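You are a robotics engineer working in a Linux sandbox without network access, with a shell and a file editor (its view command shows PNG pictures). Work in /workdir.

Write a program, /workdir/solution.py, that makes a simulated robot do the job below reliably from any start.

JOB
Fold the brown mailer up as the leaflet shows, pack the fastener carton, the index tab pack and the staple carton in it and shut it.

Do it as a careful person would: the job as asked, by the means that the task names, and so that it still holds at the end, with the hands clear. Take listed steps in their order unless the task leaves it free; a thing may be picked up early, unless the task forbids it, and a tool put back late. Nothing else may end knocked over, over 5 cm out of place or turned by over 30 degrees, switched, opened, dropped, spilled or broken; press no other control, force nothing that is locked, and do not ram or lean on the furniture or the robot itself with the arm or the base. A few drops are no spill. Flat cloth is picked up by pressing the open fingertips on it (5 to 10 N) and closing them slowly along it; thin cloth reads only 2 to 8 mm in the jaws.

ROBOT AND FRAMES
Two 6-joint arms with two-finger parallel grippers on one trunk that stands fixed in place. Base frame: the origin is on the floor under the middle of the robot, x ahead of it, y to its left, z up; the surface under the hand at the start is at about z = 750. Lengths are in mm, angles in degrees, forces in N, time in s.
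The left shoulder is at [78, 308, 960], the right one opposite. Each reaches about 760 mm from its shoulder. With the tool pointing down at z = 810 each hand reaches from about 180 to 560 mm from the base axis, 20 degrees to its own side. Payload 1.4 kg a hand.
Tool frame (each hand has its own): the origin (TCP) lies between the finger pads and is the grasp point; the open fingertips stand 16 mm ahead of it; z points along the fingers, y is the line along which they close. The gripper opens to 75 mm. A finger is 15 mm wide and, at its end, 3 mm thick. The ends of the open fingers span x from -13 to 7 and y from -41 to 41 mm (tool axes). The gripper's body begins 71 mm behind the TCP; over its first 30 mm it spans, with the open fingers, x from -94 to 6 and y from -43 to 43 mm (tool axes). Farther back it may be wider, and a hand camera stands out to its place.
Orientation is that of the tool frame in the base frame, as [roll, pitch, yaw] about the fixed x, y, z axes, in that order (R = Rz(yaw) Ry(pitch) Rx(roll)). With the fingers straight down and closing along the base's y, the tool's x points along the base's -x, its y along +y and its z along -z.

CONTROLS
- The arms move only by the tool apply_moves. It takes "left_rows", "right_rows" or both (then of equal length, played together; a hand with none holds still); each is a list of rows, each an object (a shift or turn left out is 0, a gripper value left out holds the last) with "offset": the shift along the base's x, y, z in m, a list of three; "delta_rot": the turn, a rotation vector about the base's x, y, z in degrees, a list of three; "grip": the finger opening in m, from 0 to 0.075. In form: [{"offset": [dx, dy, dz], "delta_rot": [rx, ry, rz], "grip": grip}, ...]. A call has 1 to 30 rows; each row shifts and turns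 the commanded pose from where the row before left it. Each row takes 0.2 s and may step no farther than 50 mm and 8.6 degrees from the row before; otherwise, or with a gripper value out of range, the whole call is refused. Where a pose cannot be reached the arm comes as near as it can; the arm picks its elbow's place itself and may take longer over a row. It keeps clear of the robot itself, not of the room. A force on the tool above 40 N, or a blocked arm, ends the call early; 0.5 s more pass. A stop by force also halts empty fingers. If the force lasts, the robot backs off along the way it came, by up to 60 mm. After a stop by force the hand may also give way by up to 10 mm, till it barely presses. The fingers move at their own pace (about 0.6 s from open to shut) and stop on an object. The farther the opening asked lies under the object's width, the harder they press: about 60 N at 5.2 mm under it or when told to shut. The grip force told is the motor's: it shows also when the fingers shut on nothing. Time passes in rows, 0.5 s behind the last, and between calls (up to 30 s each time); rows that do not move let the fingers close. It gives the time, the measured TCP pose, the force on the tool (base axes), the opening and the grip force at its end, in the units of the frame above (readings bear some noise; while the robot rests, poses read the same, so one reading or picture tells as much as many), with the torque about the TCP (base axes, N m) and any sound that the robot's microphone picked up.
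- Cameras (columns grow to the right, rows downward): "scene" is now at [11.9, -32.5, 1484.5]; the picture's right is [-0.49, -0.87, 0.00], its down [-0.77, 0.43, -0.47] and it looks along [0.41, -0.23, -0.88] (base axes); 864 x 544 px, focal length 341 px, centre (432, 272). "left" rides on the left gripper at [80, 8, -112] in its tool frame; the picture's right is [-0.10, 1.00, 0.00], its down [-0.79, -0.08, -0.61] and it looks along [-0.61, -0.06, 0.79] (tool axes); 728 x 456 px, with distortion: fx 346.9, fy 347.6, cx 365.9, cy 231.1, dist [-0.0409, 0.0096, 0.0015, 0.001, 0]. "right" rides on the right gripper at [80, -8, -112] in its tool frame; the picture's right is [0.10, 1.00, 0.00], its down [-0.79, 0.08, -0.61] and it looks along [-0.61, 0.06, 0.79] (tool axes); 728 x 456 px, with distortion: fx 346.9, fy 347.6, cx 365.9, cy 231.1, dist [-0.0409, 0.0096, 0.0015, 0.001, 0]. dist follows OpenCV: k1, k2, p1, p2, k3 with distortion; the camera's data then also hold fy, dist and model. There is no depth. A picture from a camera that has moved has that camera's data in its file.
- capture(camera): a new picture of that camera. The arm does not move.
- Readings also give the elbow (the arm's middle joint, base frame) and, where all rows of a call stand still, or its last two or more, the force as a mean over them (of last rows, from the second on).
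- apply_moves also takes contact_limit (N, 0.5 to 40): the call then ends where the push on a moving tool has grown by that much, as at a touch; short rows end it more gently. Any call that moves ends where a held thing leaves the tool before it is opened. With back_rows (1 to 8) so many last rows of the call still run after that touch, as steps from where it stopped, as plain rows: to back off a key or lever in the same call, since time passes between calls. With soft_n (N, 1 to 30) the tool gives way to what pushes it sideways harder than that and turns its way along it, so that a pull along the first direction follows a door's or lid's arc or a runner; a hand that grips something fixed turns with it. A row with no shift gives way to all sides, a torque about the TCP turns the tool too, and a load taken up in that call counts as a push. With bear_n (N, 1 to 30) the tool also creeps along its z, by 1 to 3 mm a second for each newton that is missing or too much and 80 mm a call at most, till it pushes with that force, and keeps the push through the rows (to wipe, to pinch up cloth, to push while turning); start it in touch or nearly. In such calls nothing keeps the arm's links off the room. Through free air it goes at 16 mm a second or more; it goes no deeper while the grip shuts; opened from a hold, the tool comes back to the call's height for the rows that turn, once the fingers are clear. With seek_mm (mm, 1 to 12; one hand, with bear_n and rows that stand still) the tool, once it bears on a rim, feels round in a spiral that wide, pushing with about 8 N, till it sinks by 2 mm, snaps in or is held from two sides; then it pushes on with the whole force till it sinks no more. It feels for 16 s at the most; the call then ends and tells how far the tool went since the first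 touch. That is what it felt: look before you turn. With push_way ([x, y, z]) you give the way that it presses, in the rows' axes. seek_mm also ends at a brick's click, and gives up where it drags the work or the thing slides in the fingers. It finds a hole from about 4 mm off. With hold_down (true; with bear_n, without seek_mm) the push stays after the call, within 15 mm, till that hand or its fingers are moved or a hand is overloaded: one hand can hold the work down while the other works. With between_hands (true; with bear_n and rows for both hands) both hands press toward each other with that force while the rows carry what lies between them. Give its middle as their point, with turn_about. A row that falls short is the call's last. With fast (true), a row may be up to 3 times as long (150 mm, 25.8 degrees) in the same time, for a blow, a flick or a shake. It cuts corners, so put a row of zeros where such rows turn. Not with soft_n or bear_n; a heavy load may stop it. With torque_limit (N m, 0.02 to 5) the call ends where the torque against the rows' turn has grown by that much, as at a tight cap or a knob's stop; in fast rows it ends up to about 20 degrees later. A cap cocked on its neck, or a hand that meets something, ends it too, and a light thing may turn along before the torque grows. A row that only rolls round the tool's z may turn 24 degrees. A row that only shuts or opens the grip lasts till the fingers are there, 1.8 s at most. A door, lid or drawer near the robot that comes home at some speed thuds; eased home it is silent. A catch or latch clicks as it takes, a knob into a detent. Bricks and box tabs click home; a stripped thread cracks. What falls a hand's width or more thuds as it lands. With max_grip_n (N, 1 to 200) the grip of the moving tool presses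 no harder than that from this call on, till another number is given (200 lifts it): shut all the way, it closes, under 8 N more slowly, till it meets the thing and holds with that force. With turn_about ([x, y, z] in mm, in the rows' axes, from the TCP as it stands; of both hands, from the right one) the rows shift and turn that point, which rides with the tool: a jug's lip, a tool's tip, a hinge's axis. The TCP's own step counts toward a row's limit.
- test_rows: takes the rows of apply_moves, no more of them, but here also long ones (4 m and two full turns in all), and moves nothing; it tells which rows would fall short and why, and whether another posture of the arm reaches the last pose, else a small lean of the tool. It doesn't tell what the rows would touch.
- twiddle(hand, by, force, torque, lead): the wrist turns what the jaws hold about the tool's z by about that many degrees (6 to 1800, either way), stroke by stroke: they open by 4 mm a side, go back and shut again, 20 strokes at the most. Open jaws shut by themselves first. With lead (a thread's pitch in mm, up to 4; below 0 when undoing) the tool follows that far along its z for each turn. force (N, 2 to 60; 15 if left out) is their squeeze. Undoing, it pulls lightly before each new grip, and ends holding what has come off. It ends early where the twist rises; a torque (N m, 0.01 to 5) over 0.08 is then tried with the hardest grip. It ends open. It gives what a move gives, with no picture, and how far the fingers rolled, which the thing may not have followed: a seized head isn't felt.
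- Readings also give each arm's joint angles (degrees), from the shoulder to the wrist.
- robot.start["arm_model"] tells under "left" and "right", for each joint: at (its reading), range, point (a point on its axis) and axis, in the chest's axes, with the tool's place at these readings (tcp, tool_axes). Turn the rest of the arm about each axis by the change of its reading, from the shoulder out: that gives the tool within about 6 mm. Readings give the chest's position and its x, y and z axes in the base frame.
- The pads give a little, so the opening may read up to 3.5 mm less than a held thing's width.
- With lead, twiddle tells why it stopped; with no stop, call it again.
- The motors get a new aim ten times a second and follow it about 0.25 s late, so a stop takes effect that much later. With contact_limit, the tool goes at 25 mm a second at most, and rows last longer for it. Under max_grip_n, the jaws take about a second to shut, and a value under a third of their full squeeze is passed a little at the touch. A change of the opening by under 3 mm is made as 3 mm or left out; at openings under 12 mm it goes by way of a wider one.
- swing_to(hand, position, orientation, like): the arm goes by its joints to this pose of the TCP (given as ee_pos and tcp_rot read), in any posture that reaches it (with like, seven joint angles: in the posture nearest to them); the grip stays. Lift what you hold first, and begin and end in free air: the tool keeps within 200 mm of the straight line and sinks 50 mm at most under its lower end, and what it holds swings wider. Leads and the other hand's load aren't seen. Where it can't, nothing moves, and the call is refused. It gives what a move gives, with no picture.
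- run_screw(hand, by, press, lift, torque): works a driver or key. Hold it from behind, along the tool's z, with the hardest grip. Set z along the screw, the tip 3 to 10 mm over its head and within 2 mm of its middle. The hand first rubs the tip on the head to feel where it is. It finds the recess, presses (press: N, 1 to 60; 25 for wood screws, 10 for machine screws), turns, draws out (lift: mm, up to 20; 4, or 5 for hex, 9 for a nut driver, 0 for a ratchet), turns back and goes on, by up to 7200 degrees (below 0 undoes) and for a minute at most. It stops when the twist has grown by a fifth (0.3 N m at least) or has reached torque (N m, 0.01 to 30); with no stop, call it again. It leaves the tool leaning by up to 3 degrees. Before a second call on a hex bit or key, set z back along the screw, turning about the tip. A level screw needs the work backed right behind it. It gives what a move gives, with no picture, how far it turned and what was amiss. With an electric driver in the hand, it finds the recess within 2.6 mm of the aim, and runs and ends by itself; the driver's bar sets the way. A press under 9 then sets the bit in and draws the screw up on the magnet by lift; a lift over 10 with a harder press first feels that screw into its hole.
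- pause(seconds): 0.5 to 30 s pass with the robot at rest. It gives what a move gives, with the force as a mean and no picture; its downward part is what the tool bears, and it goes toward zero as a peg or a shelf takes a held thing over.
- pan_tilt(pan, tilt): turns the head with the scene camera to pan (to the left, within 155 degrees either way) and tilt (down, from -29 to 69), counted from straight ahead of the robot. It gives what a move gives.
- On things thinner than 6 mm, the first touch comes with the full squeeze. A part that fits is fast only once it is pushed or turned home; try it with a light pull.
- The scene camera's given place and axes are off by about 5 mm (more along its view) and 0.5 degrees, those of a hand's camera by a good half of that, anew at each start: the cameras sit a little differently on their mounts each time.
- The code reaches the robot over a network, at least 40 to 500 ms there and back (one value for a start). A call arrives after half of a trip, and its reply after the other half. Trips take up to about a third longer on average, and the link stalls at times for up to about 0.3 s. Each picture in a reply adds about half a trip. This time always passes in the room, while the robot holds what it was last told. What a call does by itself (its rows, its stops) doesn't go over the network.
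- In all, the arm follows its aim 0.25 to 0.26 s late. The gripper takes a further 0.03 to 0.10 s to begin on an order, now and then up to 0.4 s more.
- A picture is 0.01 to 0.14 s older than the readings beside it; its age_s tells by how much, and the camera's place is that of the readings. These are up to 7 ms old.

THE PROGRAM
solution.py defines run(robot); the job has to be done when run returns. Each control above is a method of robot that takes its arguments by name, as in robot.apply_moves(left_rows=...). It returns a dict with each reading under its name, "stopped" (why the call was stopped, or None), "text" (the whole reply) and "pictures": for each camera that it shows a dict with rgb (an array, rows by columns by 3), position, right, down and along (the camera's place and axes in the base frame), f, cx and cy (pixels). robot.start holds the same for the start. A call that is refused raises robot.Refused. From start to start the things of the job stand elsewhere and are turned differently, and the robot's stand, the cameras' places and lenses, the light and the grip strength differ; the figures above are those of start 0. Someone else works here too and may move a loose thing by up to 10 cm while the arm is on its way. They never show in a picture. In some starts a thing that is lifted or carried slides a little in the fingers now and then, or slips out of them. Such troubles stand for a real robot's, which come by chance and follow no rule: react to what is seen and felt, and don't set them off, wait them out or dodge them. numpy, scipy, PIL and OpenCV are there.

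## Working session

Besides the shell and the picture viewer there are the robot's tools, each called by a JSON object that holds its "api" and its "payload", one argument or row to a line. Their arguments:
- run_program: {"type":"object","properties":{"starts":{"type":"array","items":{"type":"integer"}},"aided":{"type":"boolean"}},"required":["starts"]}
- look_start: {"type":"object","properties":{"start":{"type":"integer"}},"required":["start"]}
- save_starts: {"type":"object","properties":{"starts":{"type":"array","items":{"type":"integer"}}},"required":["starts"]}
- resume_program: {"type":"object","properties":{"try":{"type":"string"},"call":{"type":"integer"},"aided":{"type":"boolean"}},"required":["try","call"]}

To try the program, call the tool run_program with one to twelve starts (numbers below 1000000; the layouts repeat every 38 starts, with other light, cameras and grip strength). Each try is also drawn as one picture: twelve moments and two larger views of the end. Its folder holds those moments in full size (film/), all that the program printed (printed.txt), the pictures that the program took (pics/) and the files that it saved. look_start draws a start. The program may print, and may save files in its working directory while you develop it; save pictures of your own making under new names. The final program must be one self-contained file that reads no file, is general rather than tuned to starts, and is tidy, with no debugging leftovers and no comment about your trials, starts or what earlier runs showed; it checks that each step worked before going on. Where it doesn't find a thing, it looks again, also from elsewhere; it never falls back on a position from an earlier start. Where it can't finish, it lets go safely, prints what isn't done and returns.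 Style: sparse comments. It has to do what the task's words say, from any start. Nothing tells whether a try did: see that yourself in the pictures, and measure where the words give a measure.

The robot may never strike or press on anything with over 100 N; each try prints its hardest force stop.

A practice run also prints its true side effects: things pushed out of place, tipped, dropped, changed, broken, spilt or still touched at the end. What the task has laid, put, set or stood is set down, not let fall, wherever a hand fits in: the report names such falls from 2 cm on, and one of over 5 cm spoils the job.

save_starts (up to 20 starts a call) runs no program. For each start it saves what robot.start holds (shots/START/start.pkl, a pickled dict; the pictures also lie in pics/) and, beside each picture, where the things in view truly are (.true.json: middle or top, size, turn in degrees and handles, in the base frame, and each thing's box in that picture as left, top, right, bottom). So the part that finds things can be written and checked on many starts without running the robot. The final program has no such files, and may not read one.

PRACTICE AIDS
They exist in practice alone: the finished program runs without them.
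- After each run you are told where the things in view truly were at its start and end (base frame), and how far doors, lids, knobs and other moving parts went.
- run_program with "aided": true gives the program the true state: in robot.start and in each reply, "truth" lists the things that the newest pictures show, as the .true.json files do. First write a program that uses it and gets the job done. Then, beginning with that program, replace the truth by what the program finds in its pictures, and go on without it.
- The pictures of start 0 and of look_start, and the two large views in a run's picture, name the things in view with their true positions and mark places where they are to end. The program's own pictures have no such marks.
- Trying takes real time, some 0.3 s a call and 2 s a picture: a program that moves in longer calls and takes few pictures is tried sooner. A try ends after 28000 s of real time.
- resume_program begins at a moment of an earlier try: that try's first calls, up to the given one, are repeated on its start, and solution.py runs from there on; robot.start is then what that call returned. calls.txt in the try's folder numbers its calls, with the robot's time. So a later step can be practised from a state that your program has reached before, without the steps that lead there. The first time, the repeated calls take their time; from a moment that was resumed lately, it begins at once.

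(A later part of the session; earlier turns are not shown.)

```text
truly, at the end (base frame, mm): brown mailer middle [405.0, -94.0, 751.0], turned -80.0 degrees; fastener carton middle [406.0, -93.0, 761.0], turned -80.0 degrees; index tab pack middle [412.0, -99.0, 778.0], turned -80.0 degrees; staple carton middle [408.0, -100.0, 794.0], turned -79.0 degrees; brown mailer right front ear middle [388.0, -188.0, 785.0], turned to 89.5 degrees (shut 90.0, open 0.0); brown mailer right wall top middle [420.0, -183.0, 821.0], turned to 85.0 degrees (shut 90.0, open 0.0); brown mailer right outer wall middle [421.0, -186.0, 786.0], turned to 89.6 degrees (shut 90.0, open 0.0); brown mailer right inner wall middle [419.0, -179.0, 787.0], turned to 94.4 degrees (shut 90.0, open 0.0); brown mailer right lid wing middle [419.0, -171.0, 793.0], turned to 97.2 degrees (shut 90.0, open 0.0); goods board middle [475.0, 290.0, 754.0], turned -90.0 degrees; cleaning drawer middle [413.0, -500.0, 637.0], slid to 0.0 (shut 0.0, open 270.0); brown mailer right back ear middle [451.0, -177.0, 784.0], turned to 89.5 degrees (shut 90.0, open 0.0); brown mailer front wall middle [348.0, -104.0, 786.0], turned to 89.3 degrees (shut 90.0, open 0.0); brown mailer tuck flap middle [350.0, -103.0, 785.0], turned to 88.4 degrees (shut 90.0, open 0.0); stationery drawer middle [414.0, 300.0, 637.0], slid to 0.0 (shut 0.0, open 270.0); brown mailer lid middle [405.0, -94.0, 818.0], turned to 91.3 degrees (shut 90.0, open 0.0)
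truly, parts that move: brown mailer front wall turns from 90 (shut) to 0 (open) degrees: 0 at the start, 0 to 154.3 on the way, 89.3 at the end; brown mailer left front ear turns from 90 (shut) to 0 (open) degrees: -0 at the start, -55.8 to 158.6 on the way, 89.8 at the end; brown mailer left outer wall turns from 90 (shut) to 0 (open) degrees: -0 at the start, -1.4 to 90.9 on the way, 89.6 at the end; brown mailer right front ear turns from 90 (shut) to 0 (open) degrees: -0 at the start, -50.9 to 162 on the way, 89.5 at the end; brown mailer left wall top turns from 90 (shut) to 0 (open) degrees: 0 at the start, 0 to 90 on the way, 83.7 at the end; brown mailer right outer wall turns from 90 (shut) to 0 (open) degrees: -0 at the start, -0 to 90.4 on the way, 89.6 at the end; brown mailer left inner wall turns from 90 (shut) to 0 (open) degrees: 0 at the start, 0 to 105.9 on the way, 95.7 at the end; brown mailer back wall turns from 90 (shut) to 0 (open) degrees: -0 at the start, -0 to 91.1 on the way, 91.1 at the end

start 88: the program ran to its end; ended at 1245 s after 548 calls; force stops 0; side effects: none; picture: runs/066_start88/film.png
truly, at the start (base frame, mm): brown mailer middle [417.0, -171.0, 751.0], turned -93.0 degrees; fastener carton middle [340.0, 190.0, 766.0], turned -93.0 degrees; brown mailer inside top [421.0, -171.0, 753.0], turned -93.0 degrees; index tab pack middle [425.0, 190.0, 766.0], turned -90.0 degrees; staple carton middle [510.0, 190.0, 766.0], turned -87.0 degrees; brown mailer front wall middle [325.0, -165.0, 751.0], turned to 0.0 degrees (shut 90.0, open 0.0); brown mailer left front ear middle [333.0, -50.0, 751.0], turned to -0.0 degrees (shut 90.0, open 0.0); brown mailer right front ear middle [319.0,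 -281.0, 751.0], turned to -0.0 degrees (shut 90.0, open 0.0); goods board middle [425.0, 190.0, 754.0], turned -90.0 degrees; brown mailer left outer wall middle [424.0, -43.0, 751.0], turned to -0.0 degrees (shut 90.0, open 0.0); brown mailer left inner wall middle [429.0, 32.0, 751.0], turned to 0.0 degrees (shut 90.0, open 0.0); brown mailer right outer wall middle [409.0, -298.0, 751.0], turned to -0.0 degrees (shut 90.0, open 0.0); brown mailer left wall top middle [427.0, -5.0, 751.0], turned to 0.0 degrees (shut 90.0, open 0.0); brown mailer back wall middle [509.0, -176.0, 751.0], turned to -0.0 degrees (shut 90.0, open 0.0); brown mailer right wall top middle [407.0, -336.0, 751.0], turned to 0.0 degrees (shut 90.0, open 0.0); brown mailer left back ear middle [514.0, -61.0, 751.0], turned to 0.0 degrees (shut 90.0, open 0.0)
truly, at the end (base frame, mm): brown mailer middle [385.0, -107.0, 751.0], turned -82.0 degrees; index tab pack middle [385.0, -112.0, 778.0], turned -82.0 degrees; staple carton middle [388.0, -111.0, 794.0], turned -80.0 degrees; brown mailer right wall top middle [397.0, -197.0, 821.0], turned to 87.6 degrees (shut 90.0, open 0.0); brown mailer right front ear middle [365.0, -201.0, 785.0], turned to 89.5 degrees (shut 90.0, open 0.0); brown mailer right outer wall middle [397.0, -200.0, 786.0], turned to 89.6 degrees (shut 90.0, open 0.0); brown mailer right inner wall middle [396.0, -193.0, 787.0], turned to 91.8 degrees (shut 90.0, open 0.0); brown mailer right lid wing middle [397.0, -185.0, 793.0], turned to 97.8 degrees (shut 90.0, open 0.0); brown mailer right back ear middle [428.0, -192.0, 784.0], turned to 89.5 degrees (shut 90.0, open 0.0); cleaning drawer middle [363.0, -600.0, 637.0], slid to 0.0 (shut 0.0, open 270.0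); goods board middle [425.0, 190.0, 754.0], turned -90.0 degrees; brown mailer front wall middle [327.0, -115.0, 786.0], turned to 89.3 degrees (shut 90.0, open 0.0); brown mailer tuck flap middle [330.0, -115.0, 785.0], turned to 88.4 degrees (shut 90.0, open 0.0); brown mailer lid middle [385.0, -107.0, 818.0], turned to 91.3 degrees (shut 90.0, open 0.0); stationery drawer middle [364.0, 200.0, 637.0], slid to 0.0 (shut 0.0, open 270.0); brown mailer back wall middle [441.0, -99.0, 786.0], turned to 91.1 degrees (shut 90.0, open 0.0)
truly, parts that move: brown mailer front wall turns from 90 (shut) to 0 (open) degrees: 0 at the start, 0 to 154.3 on the way, 89.3 at the end; brown mailer left front ear turns from 90 (shut) to 0 (open) degrees: -0 at the start, -55.9 to 160.3 on the way, 89.8 at the end; brown mailer right front ear turns from 90 (shut) to 0 (open) degrees: -0 at the start, -50.6 to 159.7 on the way, 89.5 at the end; brown mailer left outer wall turns from 90 (shut) to 0 (open) degrees: -0 at the start, -1.3 to 90.5 on the way, 89.7 at the end; brown mailer left inner wall turns from 90 (shut) to 0 (open) degrees: 0 at the start, 0 to 109.5 on the way, 97.3 at the end; brown mailer right outer wall turns from 90 (shut) to 0 (open) degrees: -0 at the start, -0 to 90.4 on the way, 89.6 at the end; brown mailer left wall top turns from 90 (shut) to 0 (open) degrees: 0 at the start, 0 to 97.6 on the way, 82 at the end; brown mailer back wall turns from 90 (shut) to 0 (open) degrees: -0 at the start, -0 to 92.4 on the way, 91.1 at the end

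start 89: the program ran to its end; ended at 871 s after 396 calls; force stops 0; side effects: none; picture: runs/066_start89/film.png
truly, at the start (base frame, mm): brown mailer middle [356.0, -57.0, 751.0], turned -102.0 degrees; fastener carton middle [348.0, 295.0, 766.0], turned -94.0 degrees; brown mailer inside top [360.0, -58.0, 753.0], turned -102.0 degrees; index tab pack middle [433.0, 294.0, 766.0], turned -90.0 degrees; staple carton middle [518.0, 294.0, 766.0], turned -87.0 degrees; brown mailer front wall middle [266.0, -38.0, 751.0], turned to 0.0 degrees (shut 90.0, open 0.0); goods board middle [433.0, 294.0, 754.0], turned -90.0 degrees; brown mailer left front ear middle [291.0, 75.0, 751.0], turned to -0.0 degrees (shut 90.0, open 0.0); brown mailer right front ear middle [244.0, -152.0, 751.0], turned to -0.0 degrees (shut 90.0, open 0.0); brown mailer left outer wall middle [382.0, 68.0, 751.0], turned to -0.0 degrees (shut 90.0, open 0.0); brown mailer right outer wall middle [330.0, -182.0, 751.0], turned to -0.0 degrees (shut 90.0, open 0.0); brown mailer left inner wall middle [397.0, 142.0, 751.0], turned to 0.0 degrees (shut 90.0, open 0.0); brown mailer left wall top middle [389.0, 106.0, 751.0], turned to 0.0 degrees (shut 90.0, open 0.0); brown mailer back wall middle [446.0, -76.0, 751.0], turned to -0.0 degrees (shut 90.0, open 0.0); brown mailer right wall top middle [323.0, -219.0, 751.0], turned to 0.0 degrees (shut 90.0, open 0.0); brown mailer left back ear middle [468.0, 38.0, 751.0], turned to 0.0 degrees (shut 90.0, open 0.0)
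truly, at the end (base frame, mm): brown mailer middle [379.0, -226.0, 759.0], turned -94.0 degrees; fastener carton middle [348.0, 295.0, 766.0], turned -94.0 degrees; brown mailer inside top [383.0, -226.0, 760.0], turned -94.0 degrees; index tab pack middle [433.0, 294.0, 766.0], turned -90.0 degrees; staple carton middle [518.0, 294.0, 766.0], turned -87.0 degrees; brown mailer right front ear middle [338.0, -311.0, 802.0], turned to 95.0 degrees (shut 90.0, open 0.0); brown mailer right inner wall middle [364.0, -429.0, 760.0], turned to 0.1 degrees (shut 90.0, open 0.0); brown mailer right wall top middle [367.0, -391.0, 760.0], turned to -0.2 degrees (shut 90.0, open 0.0); brown mailer right outer wall middle [369.0, -354.0, 759.0], turned to 0.3 degrees (shut 90.0, open 0.0); brown mailer front wall middle [319.0, -222.0, 801.0], turned to 76.9 degrees (shut 90.0, open 0.0); brown mailer right back ear middle [460.0, -348.0, 752.0], turned to -0.2 degrees (shut 90.0, open 0.0); goods board middle [433.0, 294.0, 754.0], turned -90.0 degrees; cleaning drawer middle [363.0, -500.0, 637.0], slid to 0.0 (shut 0.0, open 270.0); brown mailer left front ear middle [351.0, -135.0, 802.0], turned to 93.7 degrees (shut 90.0, open 0.0); brown mailer back wall middle [470.0, -233.0, 752.0], turned to 7.9 degrees (shut 90.0, open 0.0); brown mailer right lid wing middle [552.0, -347.0, 752.0], turned to 0.0 degrees (shut 90.0, open 0.0)
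truly, parts that move: brown mailer front wall turns from 90 (shut) to 0 (open) degrees: 0 at the start, -0.2 to 148.5 on the way, 76.9 at the end; brown mailer left front ear turns from 90 (shut) to 0 (open) degrees: -0 at the start, -33.1 to 157.9 on the way, 93.7 at the end; brown mailer right front ear turns from 90 (shut) to 0 (open) degrees: -0 at the start, -33.1 to 160.9 on the way, 95 at the end; brown mailer left outer wall turns from 90 (shut) to 0 (open) degrees: -0 at the start, -0 to 3.4 on the way, 0.3 at the end; brown mailer right outer wall turns from 90 (shut) to 0 (open) degrees: -0 at the start, -0 to 2.9 on the way, 0.3 at the end; brown mailer left inner wall turns from 90 (shut) to 0 (open) degrees: 0 at the start, 0 to 0 on the way, -0 at the end; brown mailer left wall top turns from 90 (shut) to 0 (open) degrees: 0 at the start, 0 to 0 on the way, -0 at the end; brown mailer back wall turns from 90 (shut) to 0 (open) degrees: -0 at the start, -0 to 32.8 on the way, 7.9 at the end

start 90: the program ran to its end; ended at 1081 s after 559 calls; force stops 0; side effects: none; picture: runs/066_start90/film.png
truly, at the start (base frame, mm): brown mailer middle [411.0, -272.0, 751.0], turned -90.0 degrees; fastener carton middle [340.0, 90.0, 766.0], turned -93.0 degrees; brown mailer inside top [415.0, -272.0, 753.0], turned -90.0 degrees; index tab pack middle [425.0, 90.0, 766.0], turned -90.0 degrees; staple carton middle [510.0, 90.0, 766.0], turned -87.0 degrees; brown mailer front wall middle [320.0, -272.0, 751.0], turned to 0.0 degrees (shut 90.0, open 0.0); goods board middle [425.0, 90.0, 754.0], turned -90.0 degrees; brown mailer left front ear middle [321.0, -157.0, 751.0], turned to -0.0 degrees (shut 90.0, open 0.0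); brown mailer left outer wall middle [411.0, -144.0, 751.0], turned to -0.0 degrees (shut 90.0, open 0.0); brown mailer right front ear middle [321.0, -388.0, 751.0], turned to -0.0 degrees (shut 90.0, open 0.0); brown mailer back wall middle [503.0, -272.0, 751.0], turned to -0.0 degrees (shut 90.0, open 0.0); brown mailer right outer wall middle [411.0, -400.0, 751.0], turned to -0.0 degrees (shut 90.0, open 0.0); brown mailer left wall top middle [411.0, -106.0, 751.0], turned to 0.0 degrees (shut 90.0, open 0.0); brown mailer left back ear middle [502.0, -157.0, 751.0], turned to 0.0 degrees (shut 90.0, open 0.0); brown mailer left inner wall middle [411.0, -69.0, 751.0], turned to 0.0 degrees (shut 90.0, open 0.0); brown mailer right wall top middle [411.0, -438.0, 751.0], turned to 0.0 degrees (shut 90.0, open 0.0)
truly, at the end (base frame, mm): brown mailer middle [409.0, -106.0, 751.0], turned -82.0 degrees; index tab pack middle [417.0, -108.0, 778.0], turned -81.0 degrees; staple carton middle [415.0, -108.0, 794.0], turned -81.0 degrees; brown mailer right front ear middle [389.0, -200.0, 785.0], turned to 89.5 degrees (shut 90.0, open 0.0); brown mailer right wall top middle [421.0, -195.0, 821.0], turned to 85.5 degrees (shut 90.0, open 0.0); brown mailer right outer wall middle [422.0, -199.0, 786.0], turned to 89.6 degrees (shut 90.0, open 0.0); brown mailer right inner wall middle [421.0, -192.0, 787.0], turned to 93.9 degrees (shut 90.0, open 0.0); brown mailer right lid wing middle [421.0, -184.0, 793.0], turned to 98.0 degrees (shut 90.0, open 0.0); brown mailer right back ear middle [452.0, -191.0, 784.0], turned to 89.5 degrees (shut 90.0, open 0.0); brown mailer front wall middle [352.0, -114.0, 786.0], turned to 89.3 degrees (shut 90.0, open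 0.0); brown mailer tuck flap middle [355.0, -113.0, 785.0], turned to 88.4 degrees (shut 90.0, open 0.0); brown mailer lid middle [410.0, -106.0, 818.0], turned to 91.3 degrees (shut 90.0, open 0.0); cleaning drawer middle [363.0, -700.0, 637.0], slid to 0.0 (shut 0.0, open 270.0); goods board middle [425.0, 90.0, 754.0], turned -90.0 degrees; brown mailer back wall middle [466.0, -98.0, 786.0], turned to 91.1 degrees (shut 90.0, open 0.0); index card middle [660.0, 420.0, 751.0], turned -87.0 degrees
truly, parts that move: brown mailer front wall turns from 90 (shut) to 0 (open) degrees: 0 at the start, -0.7 to 154.8 on the way, 89.3 at the end; brown mailer left front ear turns from 90 (shut) to 0 (open) degrees: -0 at the start, -57.4 to 158.8 on the way, 89.6 at the end; brown mailer left outer wall turns from 90 (shut) to 0 (open) degrees: -0 at the start, -1.5 to 90.4 on the way, 89.7 at the end; brown mailer right front ear turns from 90 (shut) to 0 (open) degrees: -0 at the start, -51.9 to 159.3 on the way, 89.5 at the end; brown mailer back wall turns from 90 (shut) to 0 (open) degrees: -0 at the start, -0 to 91.1 on the way, 91.1 at the end; brown mailer right outer wall turns from 90 (shut) to 0 (open) degrees: -0 at the start, -0.3 to 90.4 on the way, 89.6 at the end; brown mailer left wall top turns from 90 (shut) to 0 (open) degrees: 0 at the start, -0.2 to 97.8 on the way, 82.3 at the end; brown mailer left back ear turns from 90 (shut) to 0 (open) degrees: 0 at the start, -0.6 to 159.6 on the way, 89.5 at the end

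start 91: the program ran to its end; ended at 970 s after 521 calls; force stops 0; side effects: none; picture: runs/066_start91/film.png
truly, at the start (base frame, mm): brown mailer middle [376.0, -211.0, 751.0], turned -39.0 degrees; fastener carton middle [290.0, 140.0, 766.0], turned -93.0 degrees; brown mailer inside top [379.0, -207.0, 753.0], turned -39.0 degrees; index tab pack middle [375.0, 140.0, 766.0], turned -90.0 degrees; staple carton middle [460.0, 140.0, 766.0], turned -87.0 degrees; brown mailer left outer wall middle [277.0, -130.0, 751.0], turned to -0.0 degrees (shut 90.0, open 0.0); goods board middle [375.0, 140.0, 754.0], turned -90.0 degrees; brown mailer left wall top middle [248.0, -106.0, 751.0], turned to 0.0 degrees (shut 90.0, open 0.0); brown mailer left back ear middle [344.0, -67.0, 751.0], turned to 0.0 degrees (shut 90.0, open 0.0); brown mailer left front ear middle [230.0, -208.0, 751.0], turned to -0.0 degrees (shut 90.0, open 0.0); brown mailer left inner wall middle [219.0, -83.0, 751.0], turned to 0.0 degrees (shut 90.0, open 0.0); brown mailer back wall middle [435.0, -139.0, 751.0], turned to -0.0 degrees (shut 90.0, open 0.0); brown mailer front wall middle [319.0, -282.0, 751.0], turned to 0.0 degrees (shut 90.0, open 0.0); brown mailer left lid wing middle [408.0, -1.0, 751.0], turned to 0.0 degrees (shut 90.0, open 0.0); brown mailer lid middle [491.0, -69.0, 751.0], turned to 0.0 degrees (shut 90.0, open 0.0); brown mailer right outer wall middle [476.0, -291.0, 751.0], turned to -0.0 degrees (shut 90.0, open 0.0)
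truly, at the end (base frame, mm): brown mailer middle [405.0, -113.0, 751.0], turned -83.0 degrees; brown mailer inside top [409.0, -112.0, 753.0], turned -83.0 degrees; index tab pack middle [412.0, -118.0, 778.0], turned -81.0 degrees; staple carton middle [407.0, -119.0, 794.0], turned -81.0 degrees; brown mailer right front ear middle [384.0, -206.0, 785.0], turned to 89.5 degrees (shut 90.0, open 0.0); brown mailer right wall top middle [416.0, -202.0, 821.0], turned to 85.1 degrees (shut 90.0, open 0.0); brown mailer right outer wall middle [417.0, -205.0, 786.0], turned to 89.6 degrees (shut 90.0, open 0.0); brown mailer right inner wall middle [416.0, -198.0, 787.0], turned to 94.2 degrees (shut 90.0, open 0.0); brown mailer right lid wing middle [416.0, -191.0, 793.0], turned to 97.3 degrees (shut 90.0, open 0.0); brown mailer right back ear middle [447.0, -198.0, 784.0], turned to 89.5 degrees (shut 90.0, open 0.0); cleaning drawer middle [313.0, -650.0, 637.0], slid to 0.0 (shut 0.0, open 270.0); goods board middle [375.0, 140.0, 754.0], turned -90.0 degrees; brown mailer front wall middle [348.0, -120.0, 786.0], turned to 89.3 degrees (shut 90.0, open 0.0); brown mailer tuck flap middle [351.0, -119.0, 785.0], turned to 88.4 degrees (shut 90.0, open 0.0); brown mailer lid middle [405.0, -113.0, 818.0], turned to 91.3 degrees (shut 90.0, open 0.0); index card middle [610.0, 470.0, 751.0], turned -87.0 degrees
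truly, parts that move: brown mailer left outer wall turns from 90 (shut) to 0 (open) degrees: -0 at the start, -0.8 to 90.4 on the way, 89.7 at the end; brown mailer left wall top turns from 90 (shut) to 0 (open) degrees: 0 at the start, 0 to 98.2 on the way, 82 at the end; brown mailer left back ear turns from 90 (shut) to 0 (open) degrees: 0 at the start, -0.7 to 163.3 on the way, 89.5 at the end; brown mailer left front ear turns from 90 (shut) to 0 (open) degrees: -0 at the start, -56.6 to 156.9 on the way, 89.7 at the end; brown mailer left inner wall turns from 90 (shut) to 0 (open) degrees: 0 at the start, 0 to 108.3 on the way, 97.4 at the end; brown mailer back wall turns from 90 (shut) to 0 (open) degrees: -0 at the start, -0 to 91.2 on the way, 91.1 at the end; brown mailer front wall turns from 90 (shut) to 0 (open) degrees: 0 at the start, 0 to 154.5 on the way, 89.3 at the end; brown mailer left lid wing turns from 90 (shut) to 0 (open) degrees: 0 at the start, 0 to 163.7 on the way, 97.3 at the end

start 92: the program ran to its end; ended at 1117 s after 554 calls; force stops 0; side effects: none; picture: runs/066_start92/film.png
truly, at the start (base frame, mm): brown mailer middle [359.0, -103.0, 751.0], turned -86.0 degrees; fastener carton middle [340.0, 240.0, 766.0], turned -93.0 degrees; brown mailer inside top [363.0, -103.0, 753.0], turned -86.0 degrees; index tab pack middle [425.0, 240.0, 766.0], turned -90.0 degrees; staple carton middle [510.0, 240.0, 766.0], turned -87.0 degrees; brown mailer front wall middle [268.0, -110.0, 751.0], turned to 0.0 degrees (shut 90.0, open 0.0); brown mailer left front ear middle [261.0, 6.0, 751.0], turned to -0.0 degrees (shut 90.0, open 0.0); goods board middle [425.0, 240.0, 754.0], turned -90.0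 degrees; brown mailer left inner wall middle [345.0, 99.0, 751.0], turned to 0.0 degrees (shut 90.0, open 0.0); brown mailer left outer wall middle [350.0, 24.0, 751.0], turned to -0.0 degrees (shut 90.0, open 0.0); brown mailer left wall top middle [348.0, 62.0, 751.0], turned to 0.0 degrees (shut 90.0, open 0.0); brown mailer right front ear middle [277.0, -225.0, 751.0], turned to -0.0 degrees (shut 90.0, open 0.0); brown mailer back wall middle [451.0, -97.0, 751.0], turned to -0.0 degrees (shut 90.0, open 0.0); brown mailer left back ear middle [442.0, 18.0, 751.0], turned to 0.0 degrees (shut 90.0, open 0.0); brown mailer right outer wall middle [368.0, -231.0, 751.0], turned to -0.0 degrees (shut 90.0, open 0.0); brown mailer right wall top middle [370.0, -269.0, 751.0], turned to 0.0 degrees (shut 90.0, open 0.0)
truly, at the end (base frame, mm): brown mailer middle [393.0, -97.0, 751.0], turned -81.0 degrees; index tab pack middle [392.0, -106.0, 778.0], turned -82.0 degrees; staple carton middle [392.0, -101.0, 794.0], turned -81.0 degrees; brown mailer right front ear middle [376.0, -191.0, 785.0], turned to 89.5 degrees (shut 90.0, open 0.0); brown mailer right wall top middle [408.0, -186.0, 821.0], turned to 87.5 degrees (shut 90.0, open 0.0); goods board middle [425.0, 240.0, 754.0], turned -90.0 degrees; brown mailer right outer wall middle [409.0, -189.0, 786.0], turned to 89.6 degrees (shut 90.0, open 0.0); cleaning drawer middle [363.0, -550.0, 637.0], slid to 0.0 (shut 0.0, open 270.0); brown mailer right inner wall middle [407.0, -182.0, 787.0], turned to 91.9 degrees (shut 90.0, open 0.0); brown mailer right lid wing middle [407.0, -174.0, 793.0], turned to 97.1 degrees (shut 90.0, open 0.0); brown mailer right back ear middle [439.0, -181.0, 784.0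], turned to 89.5 degrees (shut 90.0, open 0.0); brown mailer front wall middle [336.0, -106.0, 786.0], turned to 89.3 degrees (shut 90.0, open 0.0); brown mailer tuck flap middle [339.0, -106.0, 785.0], turned to 88.4 degrees (shut 90.0, open 0.0); stationery drawer middle [364.0, 250.0, 637.0], slid to 0.0 (shut 0.0, open 270.0); brown mailer lid middle [394.0, -97.0, 818.0], turned to 91.3 degrees (shut 90.0, open 0.0); dusting cloth middle [633.0, -618.0, 833.0], its own corners [[761.0, -602.0, 825.0], [750.0, -587.0, 830.0], [752.0, -584.0, 836.0], [751.0, -610.0, 841.0]], 27% lying open
truly, parts that move: brown mailer front wall turns from 90 (shut) to 0 (open) degrees: 0 at the start, 0 to 154.1 on the way, 89.3 at the end; brown mailer left front ear turns from 90 (shut) to 0 (open) degrees: -0 at the start, -55.3 to 160.9 on the way, 89.6 at the end; brown mailer left inner wall turns from 90 (shut) to 0 (open) degrees: 0 at the start, 0 to 109.7 on the way, 98 at the end; brown mailer left outer wall turns from 90 (shut) to 0 (open) degrees: -0 at the start, -0.3 to 90.5 on the way, 89.7 at the end; brown mailer left wall top turns from 90 (shut) to 0 (open) degrees: 0 at the start, 0 to 97 on the way, 81.3 at the end; brown mailer right front ear turns from 90 (shut) to 0 (open) degrees: -0 at the start, -49.8 to 160.9 on the way, 89.5 at the end; brown mailer back wall turns from 90 (shut) to 0 (open) degrees: -0 at the start, -0 to 92.4 on the way, 91.1 at the end; brown mailer left back ear turns from 90 (shut) to 0 (open) degrees: 0 at the start, -0.4 to 163.7 on the way, 89.5 at the end

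start 93: the program ran to its end; ended at 1150 s after 631 calls; force stops 0; side effects: none; picture: runs/066_start93/film.png
truly, at the start (base frame, mm): brown mailer middle [425.0, -97.0, 751.0], turned -70.0 degrees; fastener carton middle [340.0, 290.0, 766.0], turned -93.0 degrees; brown mailer inside top [428.0, -96.0, 753.0], turned -70.0 degrees; index tab pack middle [425.0, 290.0, 766.0], turned -90.0 degrees; staple carton middle [510.0, 290.0, 766.0], turned -87.0 degrees; brown mailer left front ear middle [300.0, -20.0, 751.0], turned to -0.0 degrees (shut 90.0, open 0.0); brown mailer front wall middle [339.0, -129.0, 751.0], turned to 0.0 degrees (shut 90.0, open 0.0); brown mailer left outer wall middle [381.0, 23.0, 751.0], turned to -0.0 degrees (shut 90.0, open 0.0); brown mailer left wall top middle [368.0, 59.0, 751.0], turned to 0.0 degrees (shut 90.0, open 0.0); brown mailer left inner wall middle [355.0, 94.0, 751.0], turned to 0.0 degrees (shut 90.0, open 0.0); brown mailer left back ear middle [470.0, 43.0, 751.0], turned to 0.0 degrees (shut 90.0, open 0.0); brown mailer right front ear middle [379.0, -237.0, 751.0], turned to -0.0 degrees (shut 90.0, open 0.0); brown mailer back wall middle [511.0, -65.0, 751.0], turned to -0.0 degrees (shut 90.0, open 0.0); brown mailer right outer wall middle [469.0, -217.0, 751.0], turned to -0.0 degrees (shut 90.0, open 0.0); brown mailer right wall top middle [482.0, -253.0, 751.0], turned to 0.0 degrees (shut 90.0, open 0.0); brown mailer left lid wing middle [559.0, 67.0, 751.0], turned to 0.0 degrees (shut 90.0, open 0.0)
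truly, at the end (base frame, mm): brown mailer middle [415.0, -114.0, 751.0], turned -83.0 degrees; brown mailer inside top [419.0, -114.0, 753.0], turned -83.0 degrees; index tab pack middle [417.0, -112.0, 778.0], turned -82.0 degrees; staple carton middle [414.0, -111.0, 794.0], turned -82.0 degrees; goods board middle [425.0, 290.0, 754.0], turned -90.0 degrees; brown mailer right front ear middle [394.0, -208.0, 785.0], turned to 89.5 degrees (shut 90.0, open 0.0); brown mailer right wall top middle [426.0, -204.0, 821.0], turned to 83.9 degrees (shut 90.0, open 0.0); cleaning drawer middle [363.0, -500.0, 637.0], slid to 0.0 (shut 0.0, open 270.0); brown mailer right outer wall middle [426.0, -207.0, 786.0], turned to 89.6 degrees (shut 90.0, open 0.0); brown mailer right inner wall middle [425.0, -200.0, 787.0], turned to 95.5 degrees (shut 90.0, open 0.0); brown mailer right lid wing middle [426.0, -192.0, 793.0], turned to 96.9 degrees (shut 90.0, open 0.0); stationery drawer middle [364.0, 300.0, 637.0], slid to 0.0 (shut 0.0, open 270.0); brown mailer right back ear middle [457.0, -200.0, 784.0], turned to 89.5 degrees (shut 90.0, open 0.0); brown mailer front wall middle [357.0, -121.0, 786.0], turned to 89.3 degrees (shut 90.0, open 0.0); brown mailer tuck flap middle [360.0, -121.0, 785.0], turned to 88.4 degrees (shut 90.0, open 0.0); brown mailer lid middle [415.0, -114.0, 818.0], turned to 91.3 degrees (shut 90.0, open 0.0)
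truly, parts that move: brown mailer left front ear turns from 90 (shut) to 0 (open) degrees: -0 at the start, -57.7 to 159.9 on the way, 89.6 at the end; brown mailer front wall turns from 90 (shut) to 0 (open) degrees: 0 at the start, 0 to 154.9 on the way, 89.3 at the end; brown mailer left outer wall turns from 90 (shut) to 0 (open) degrees: -0 at the start, -1.5 to 90.5 on the way, 89.6 at the end; brown mailer left wall top turns from 90 (shut) to 0 (open) degrees: 0 at the start, 0 to 97.7 on the way, 83 at the end; brown mailer left inner wall turns from 90 (shut) to 0 (open) degrees: 0 at the start, 0 to 110.2 on the way, 96.4 at the end; brown mailer left back ear turns from 90 (shut) to 0 (open) degrees: 0 at the start, -0.4 to 162.3 on the way, 89.5 at the end; brown mailer right front ear turns from 90 (shut) to 0 (open) degrees: -0 at the start, -52.4 to 161.3 on the way, 89.5 at the end; brown mailer back wall turns from 90 (shut) to 0 (open) degrees: -0 at the start, -0 to 92.4 on the way, 91.1 at the end
```

```bash
cd /workdir; for s in 82 83 84 85 86 87 88 89 90 91 92 93; do echo "== $s"; grep -E "^Trouble|^TB|^Not done|^The mailer" runs/066_start$s/out.txt | cut -c1-220; done; cat dev/g
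```

```text
== 82
The mailer is folded, packed and shut.
== 83
The mailer is folded, packed and shut.
== 84
The mailer is folded, packed and shut.
== 85
TB send:102 < play:65 < both:117 < move:114 < carry:281 < raise_back_wall:549 < fold_left_side:659 < wrapped:65
Trouble with the back wall and the left side: stopped in row 3 (right hand): the force on the tool passed its limit at 40 N (the readings are from after the stop); the commanded pose is now the measured one.
TB roll_side:633 < fold_left_side:663 < wrapped:65
Trouble with the back wall and the left side: the tabs of the left wall do not click home.
Trouble with the back wall and the left side: the mailer does not look as it should.
Trouble with the back wall and the left side: the mailer does not look as it should.
Not done: the back wall and the left side, the right side, packing the fastener carton, packing the index tab pack, packing the staple carton, the right wing, the tuck flap, the left wing, shutting the lid.
== 86
The mailer is folded, packed and shut.
== 87
The mailer is folded, packed and shut.
== 88
The mailer is folded, packed and shut.
== 89
TB check:219 < crease_back_ear:519 < <lambda>:971 < wrapped:65
Trouble with the right back ear: the right back ear is not folded far enough.
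TB check:219 < crease_back_ear:519 < <lambda>:971 < wrapped:65
Trouble with the right back ear: the right back ear is not folded far enough.
TB check:219 < crease_back_ear:519 < <lambda>:971 < wrapped:65
Trouble with the right back ear: the right back ear is not folded far enough.
TB check:219 < crease_back_ear:519 < <lambda>:971 < wrapped:65
Trouble with the right back ear: the right back ear is not folded far enough.
Not done: the right back ear, the back wall and the left side, the right side, packing the fastener carton, packing the index tab pack, packing the staple carton, the right wing, the tuck flap, the left wing, shutting th
== 90
The mailer is folded, packed and shut.
== 91
The mailer is folded, packed and shut.
== 92
The mailer is folded, packed and shut.
== 93
The mailer is folded, packed and shut.
#!/bin/bash
# g RUNPREFIX START from to : lines of a run's log between two call numbers
awk -v a=$3 -v b=$4 '{n=0; if ($1 ~ /^#/) n=substr($1,2)+0; else if ($1=="!!") n=$2+0; if (n>=a && n<=b) print}' /workdir/runs/$1_start$2/out.txt | sed -E 's/ (F|B|lfe|rfe|lbe|rbe|lo|ro|lt|rt|li|ri)=(89|90)\.[0-9]//g; s/; the commanded pose is now the measured one//; s/  +/ /g' | cut -c1-${W:-230}
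```

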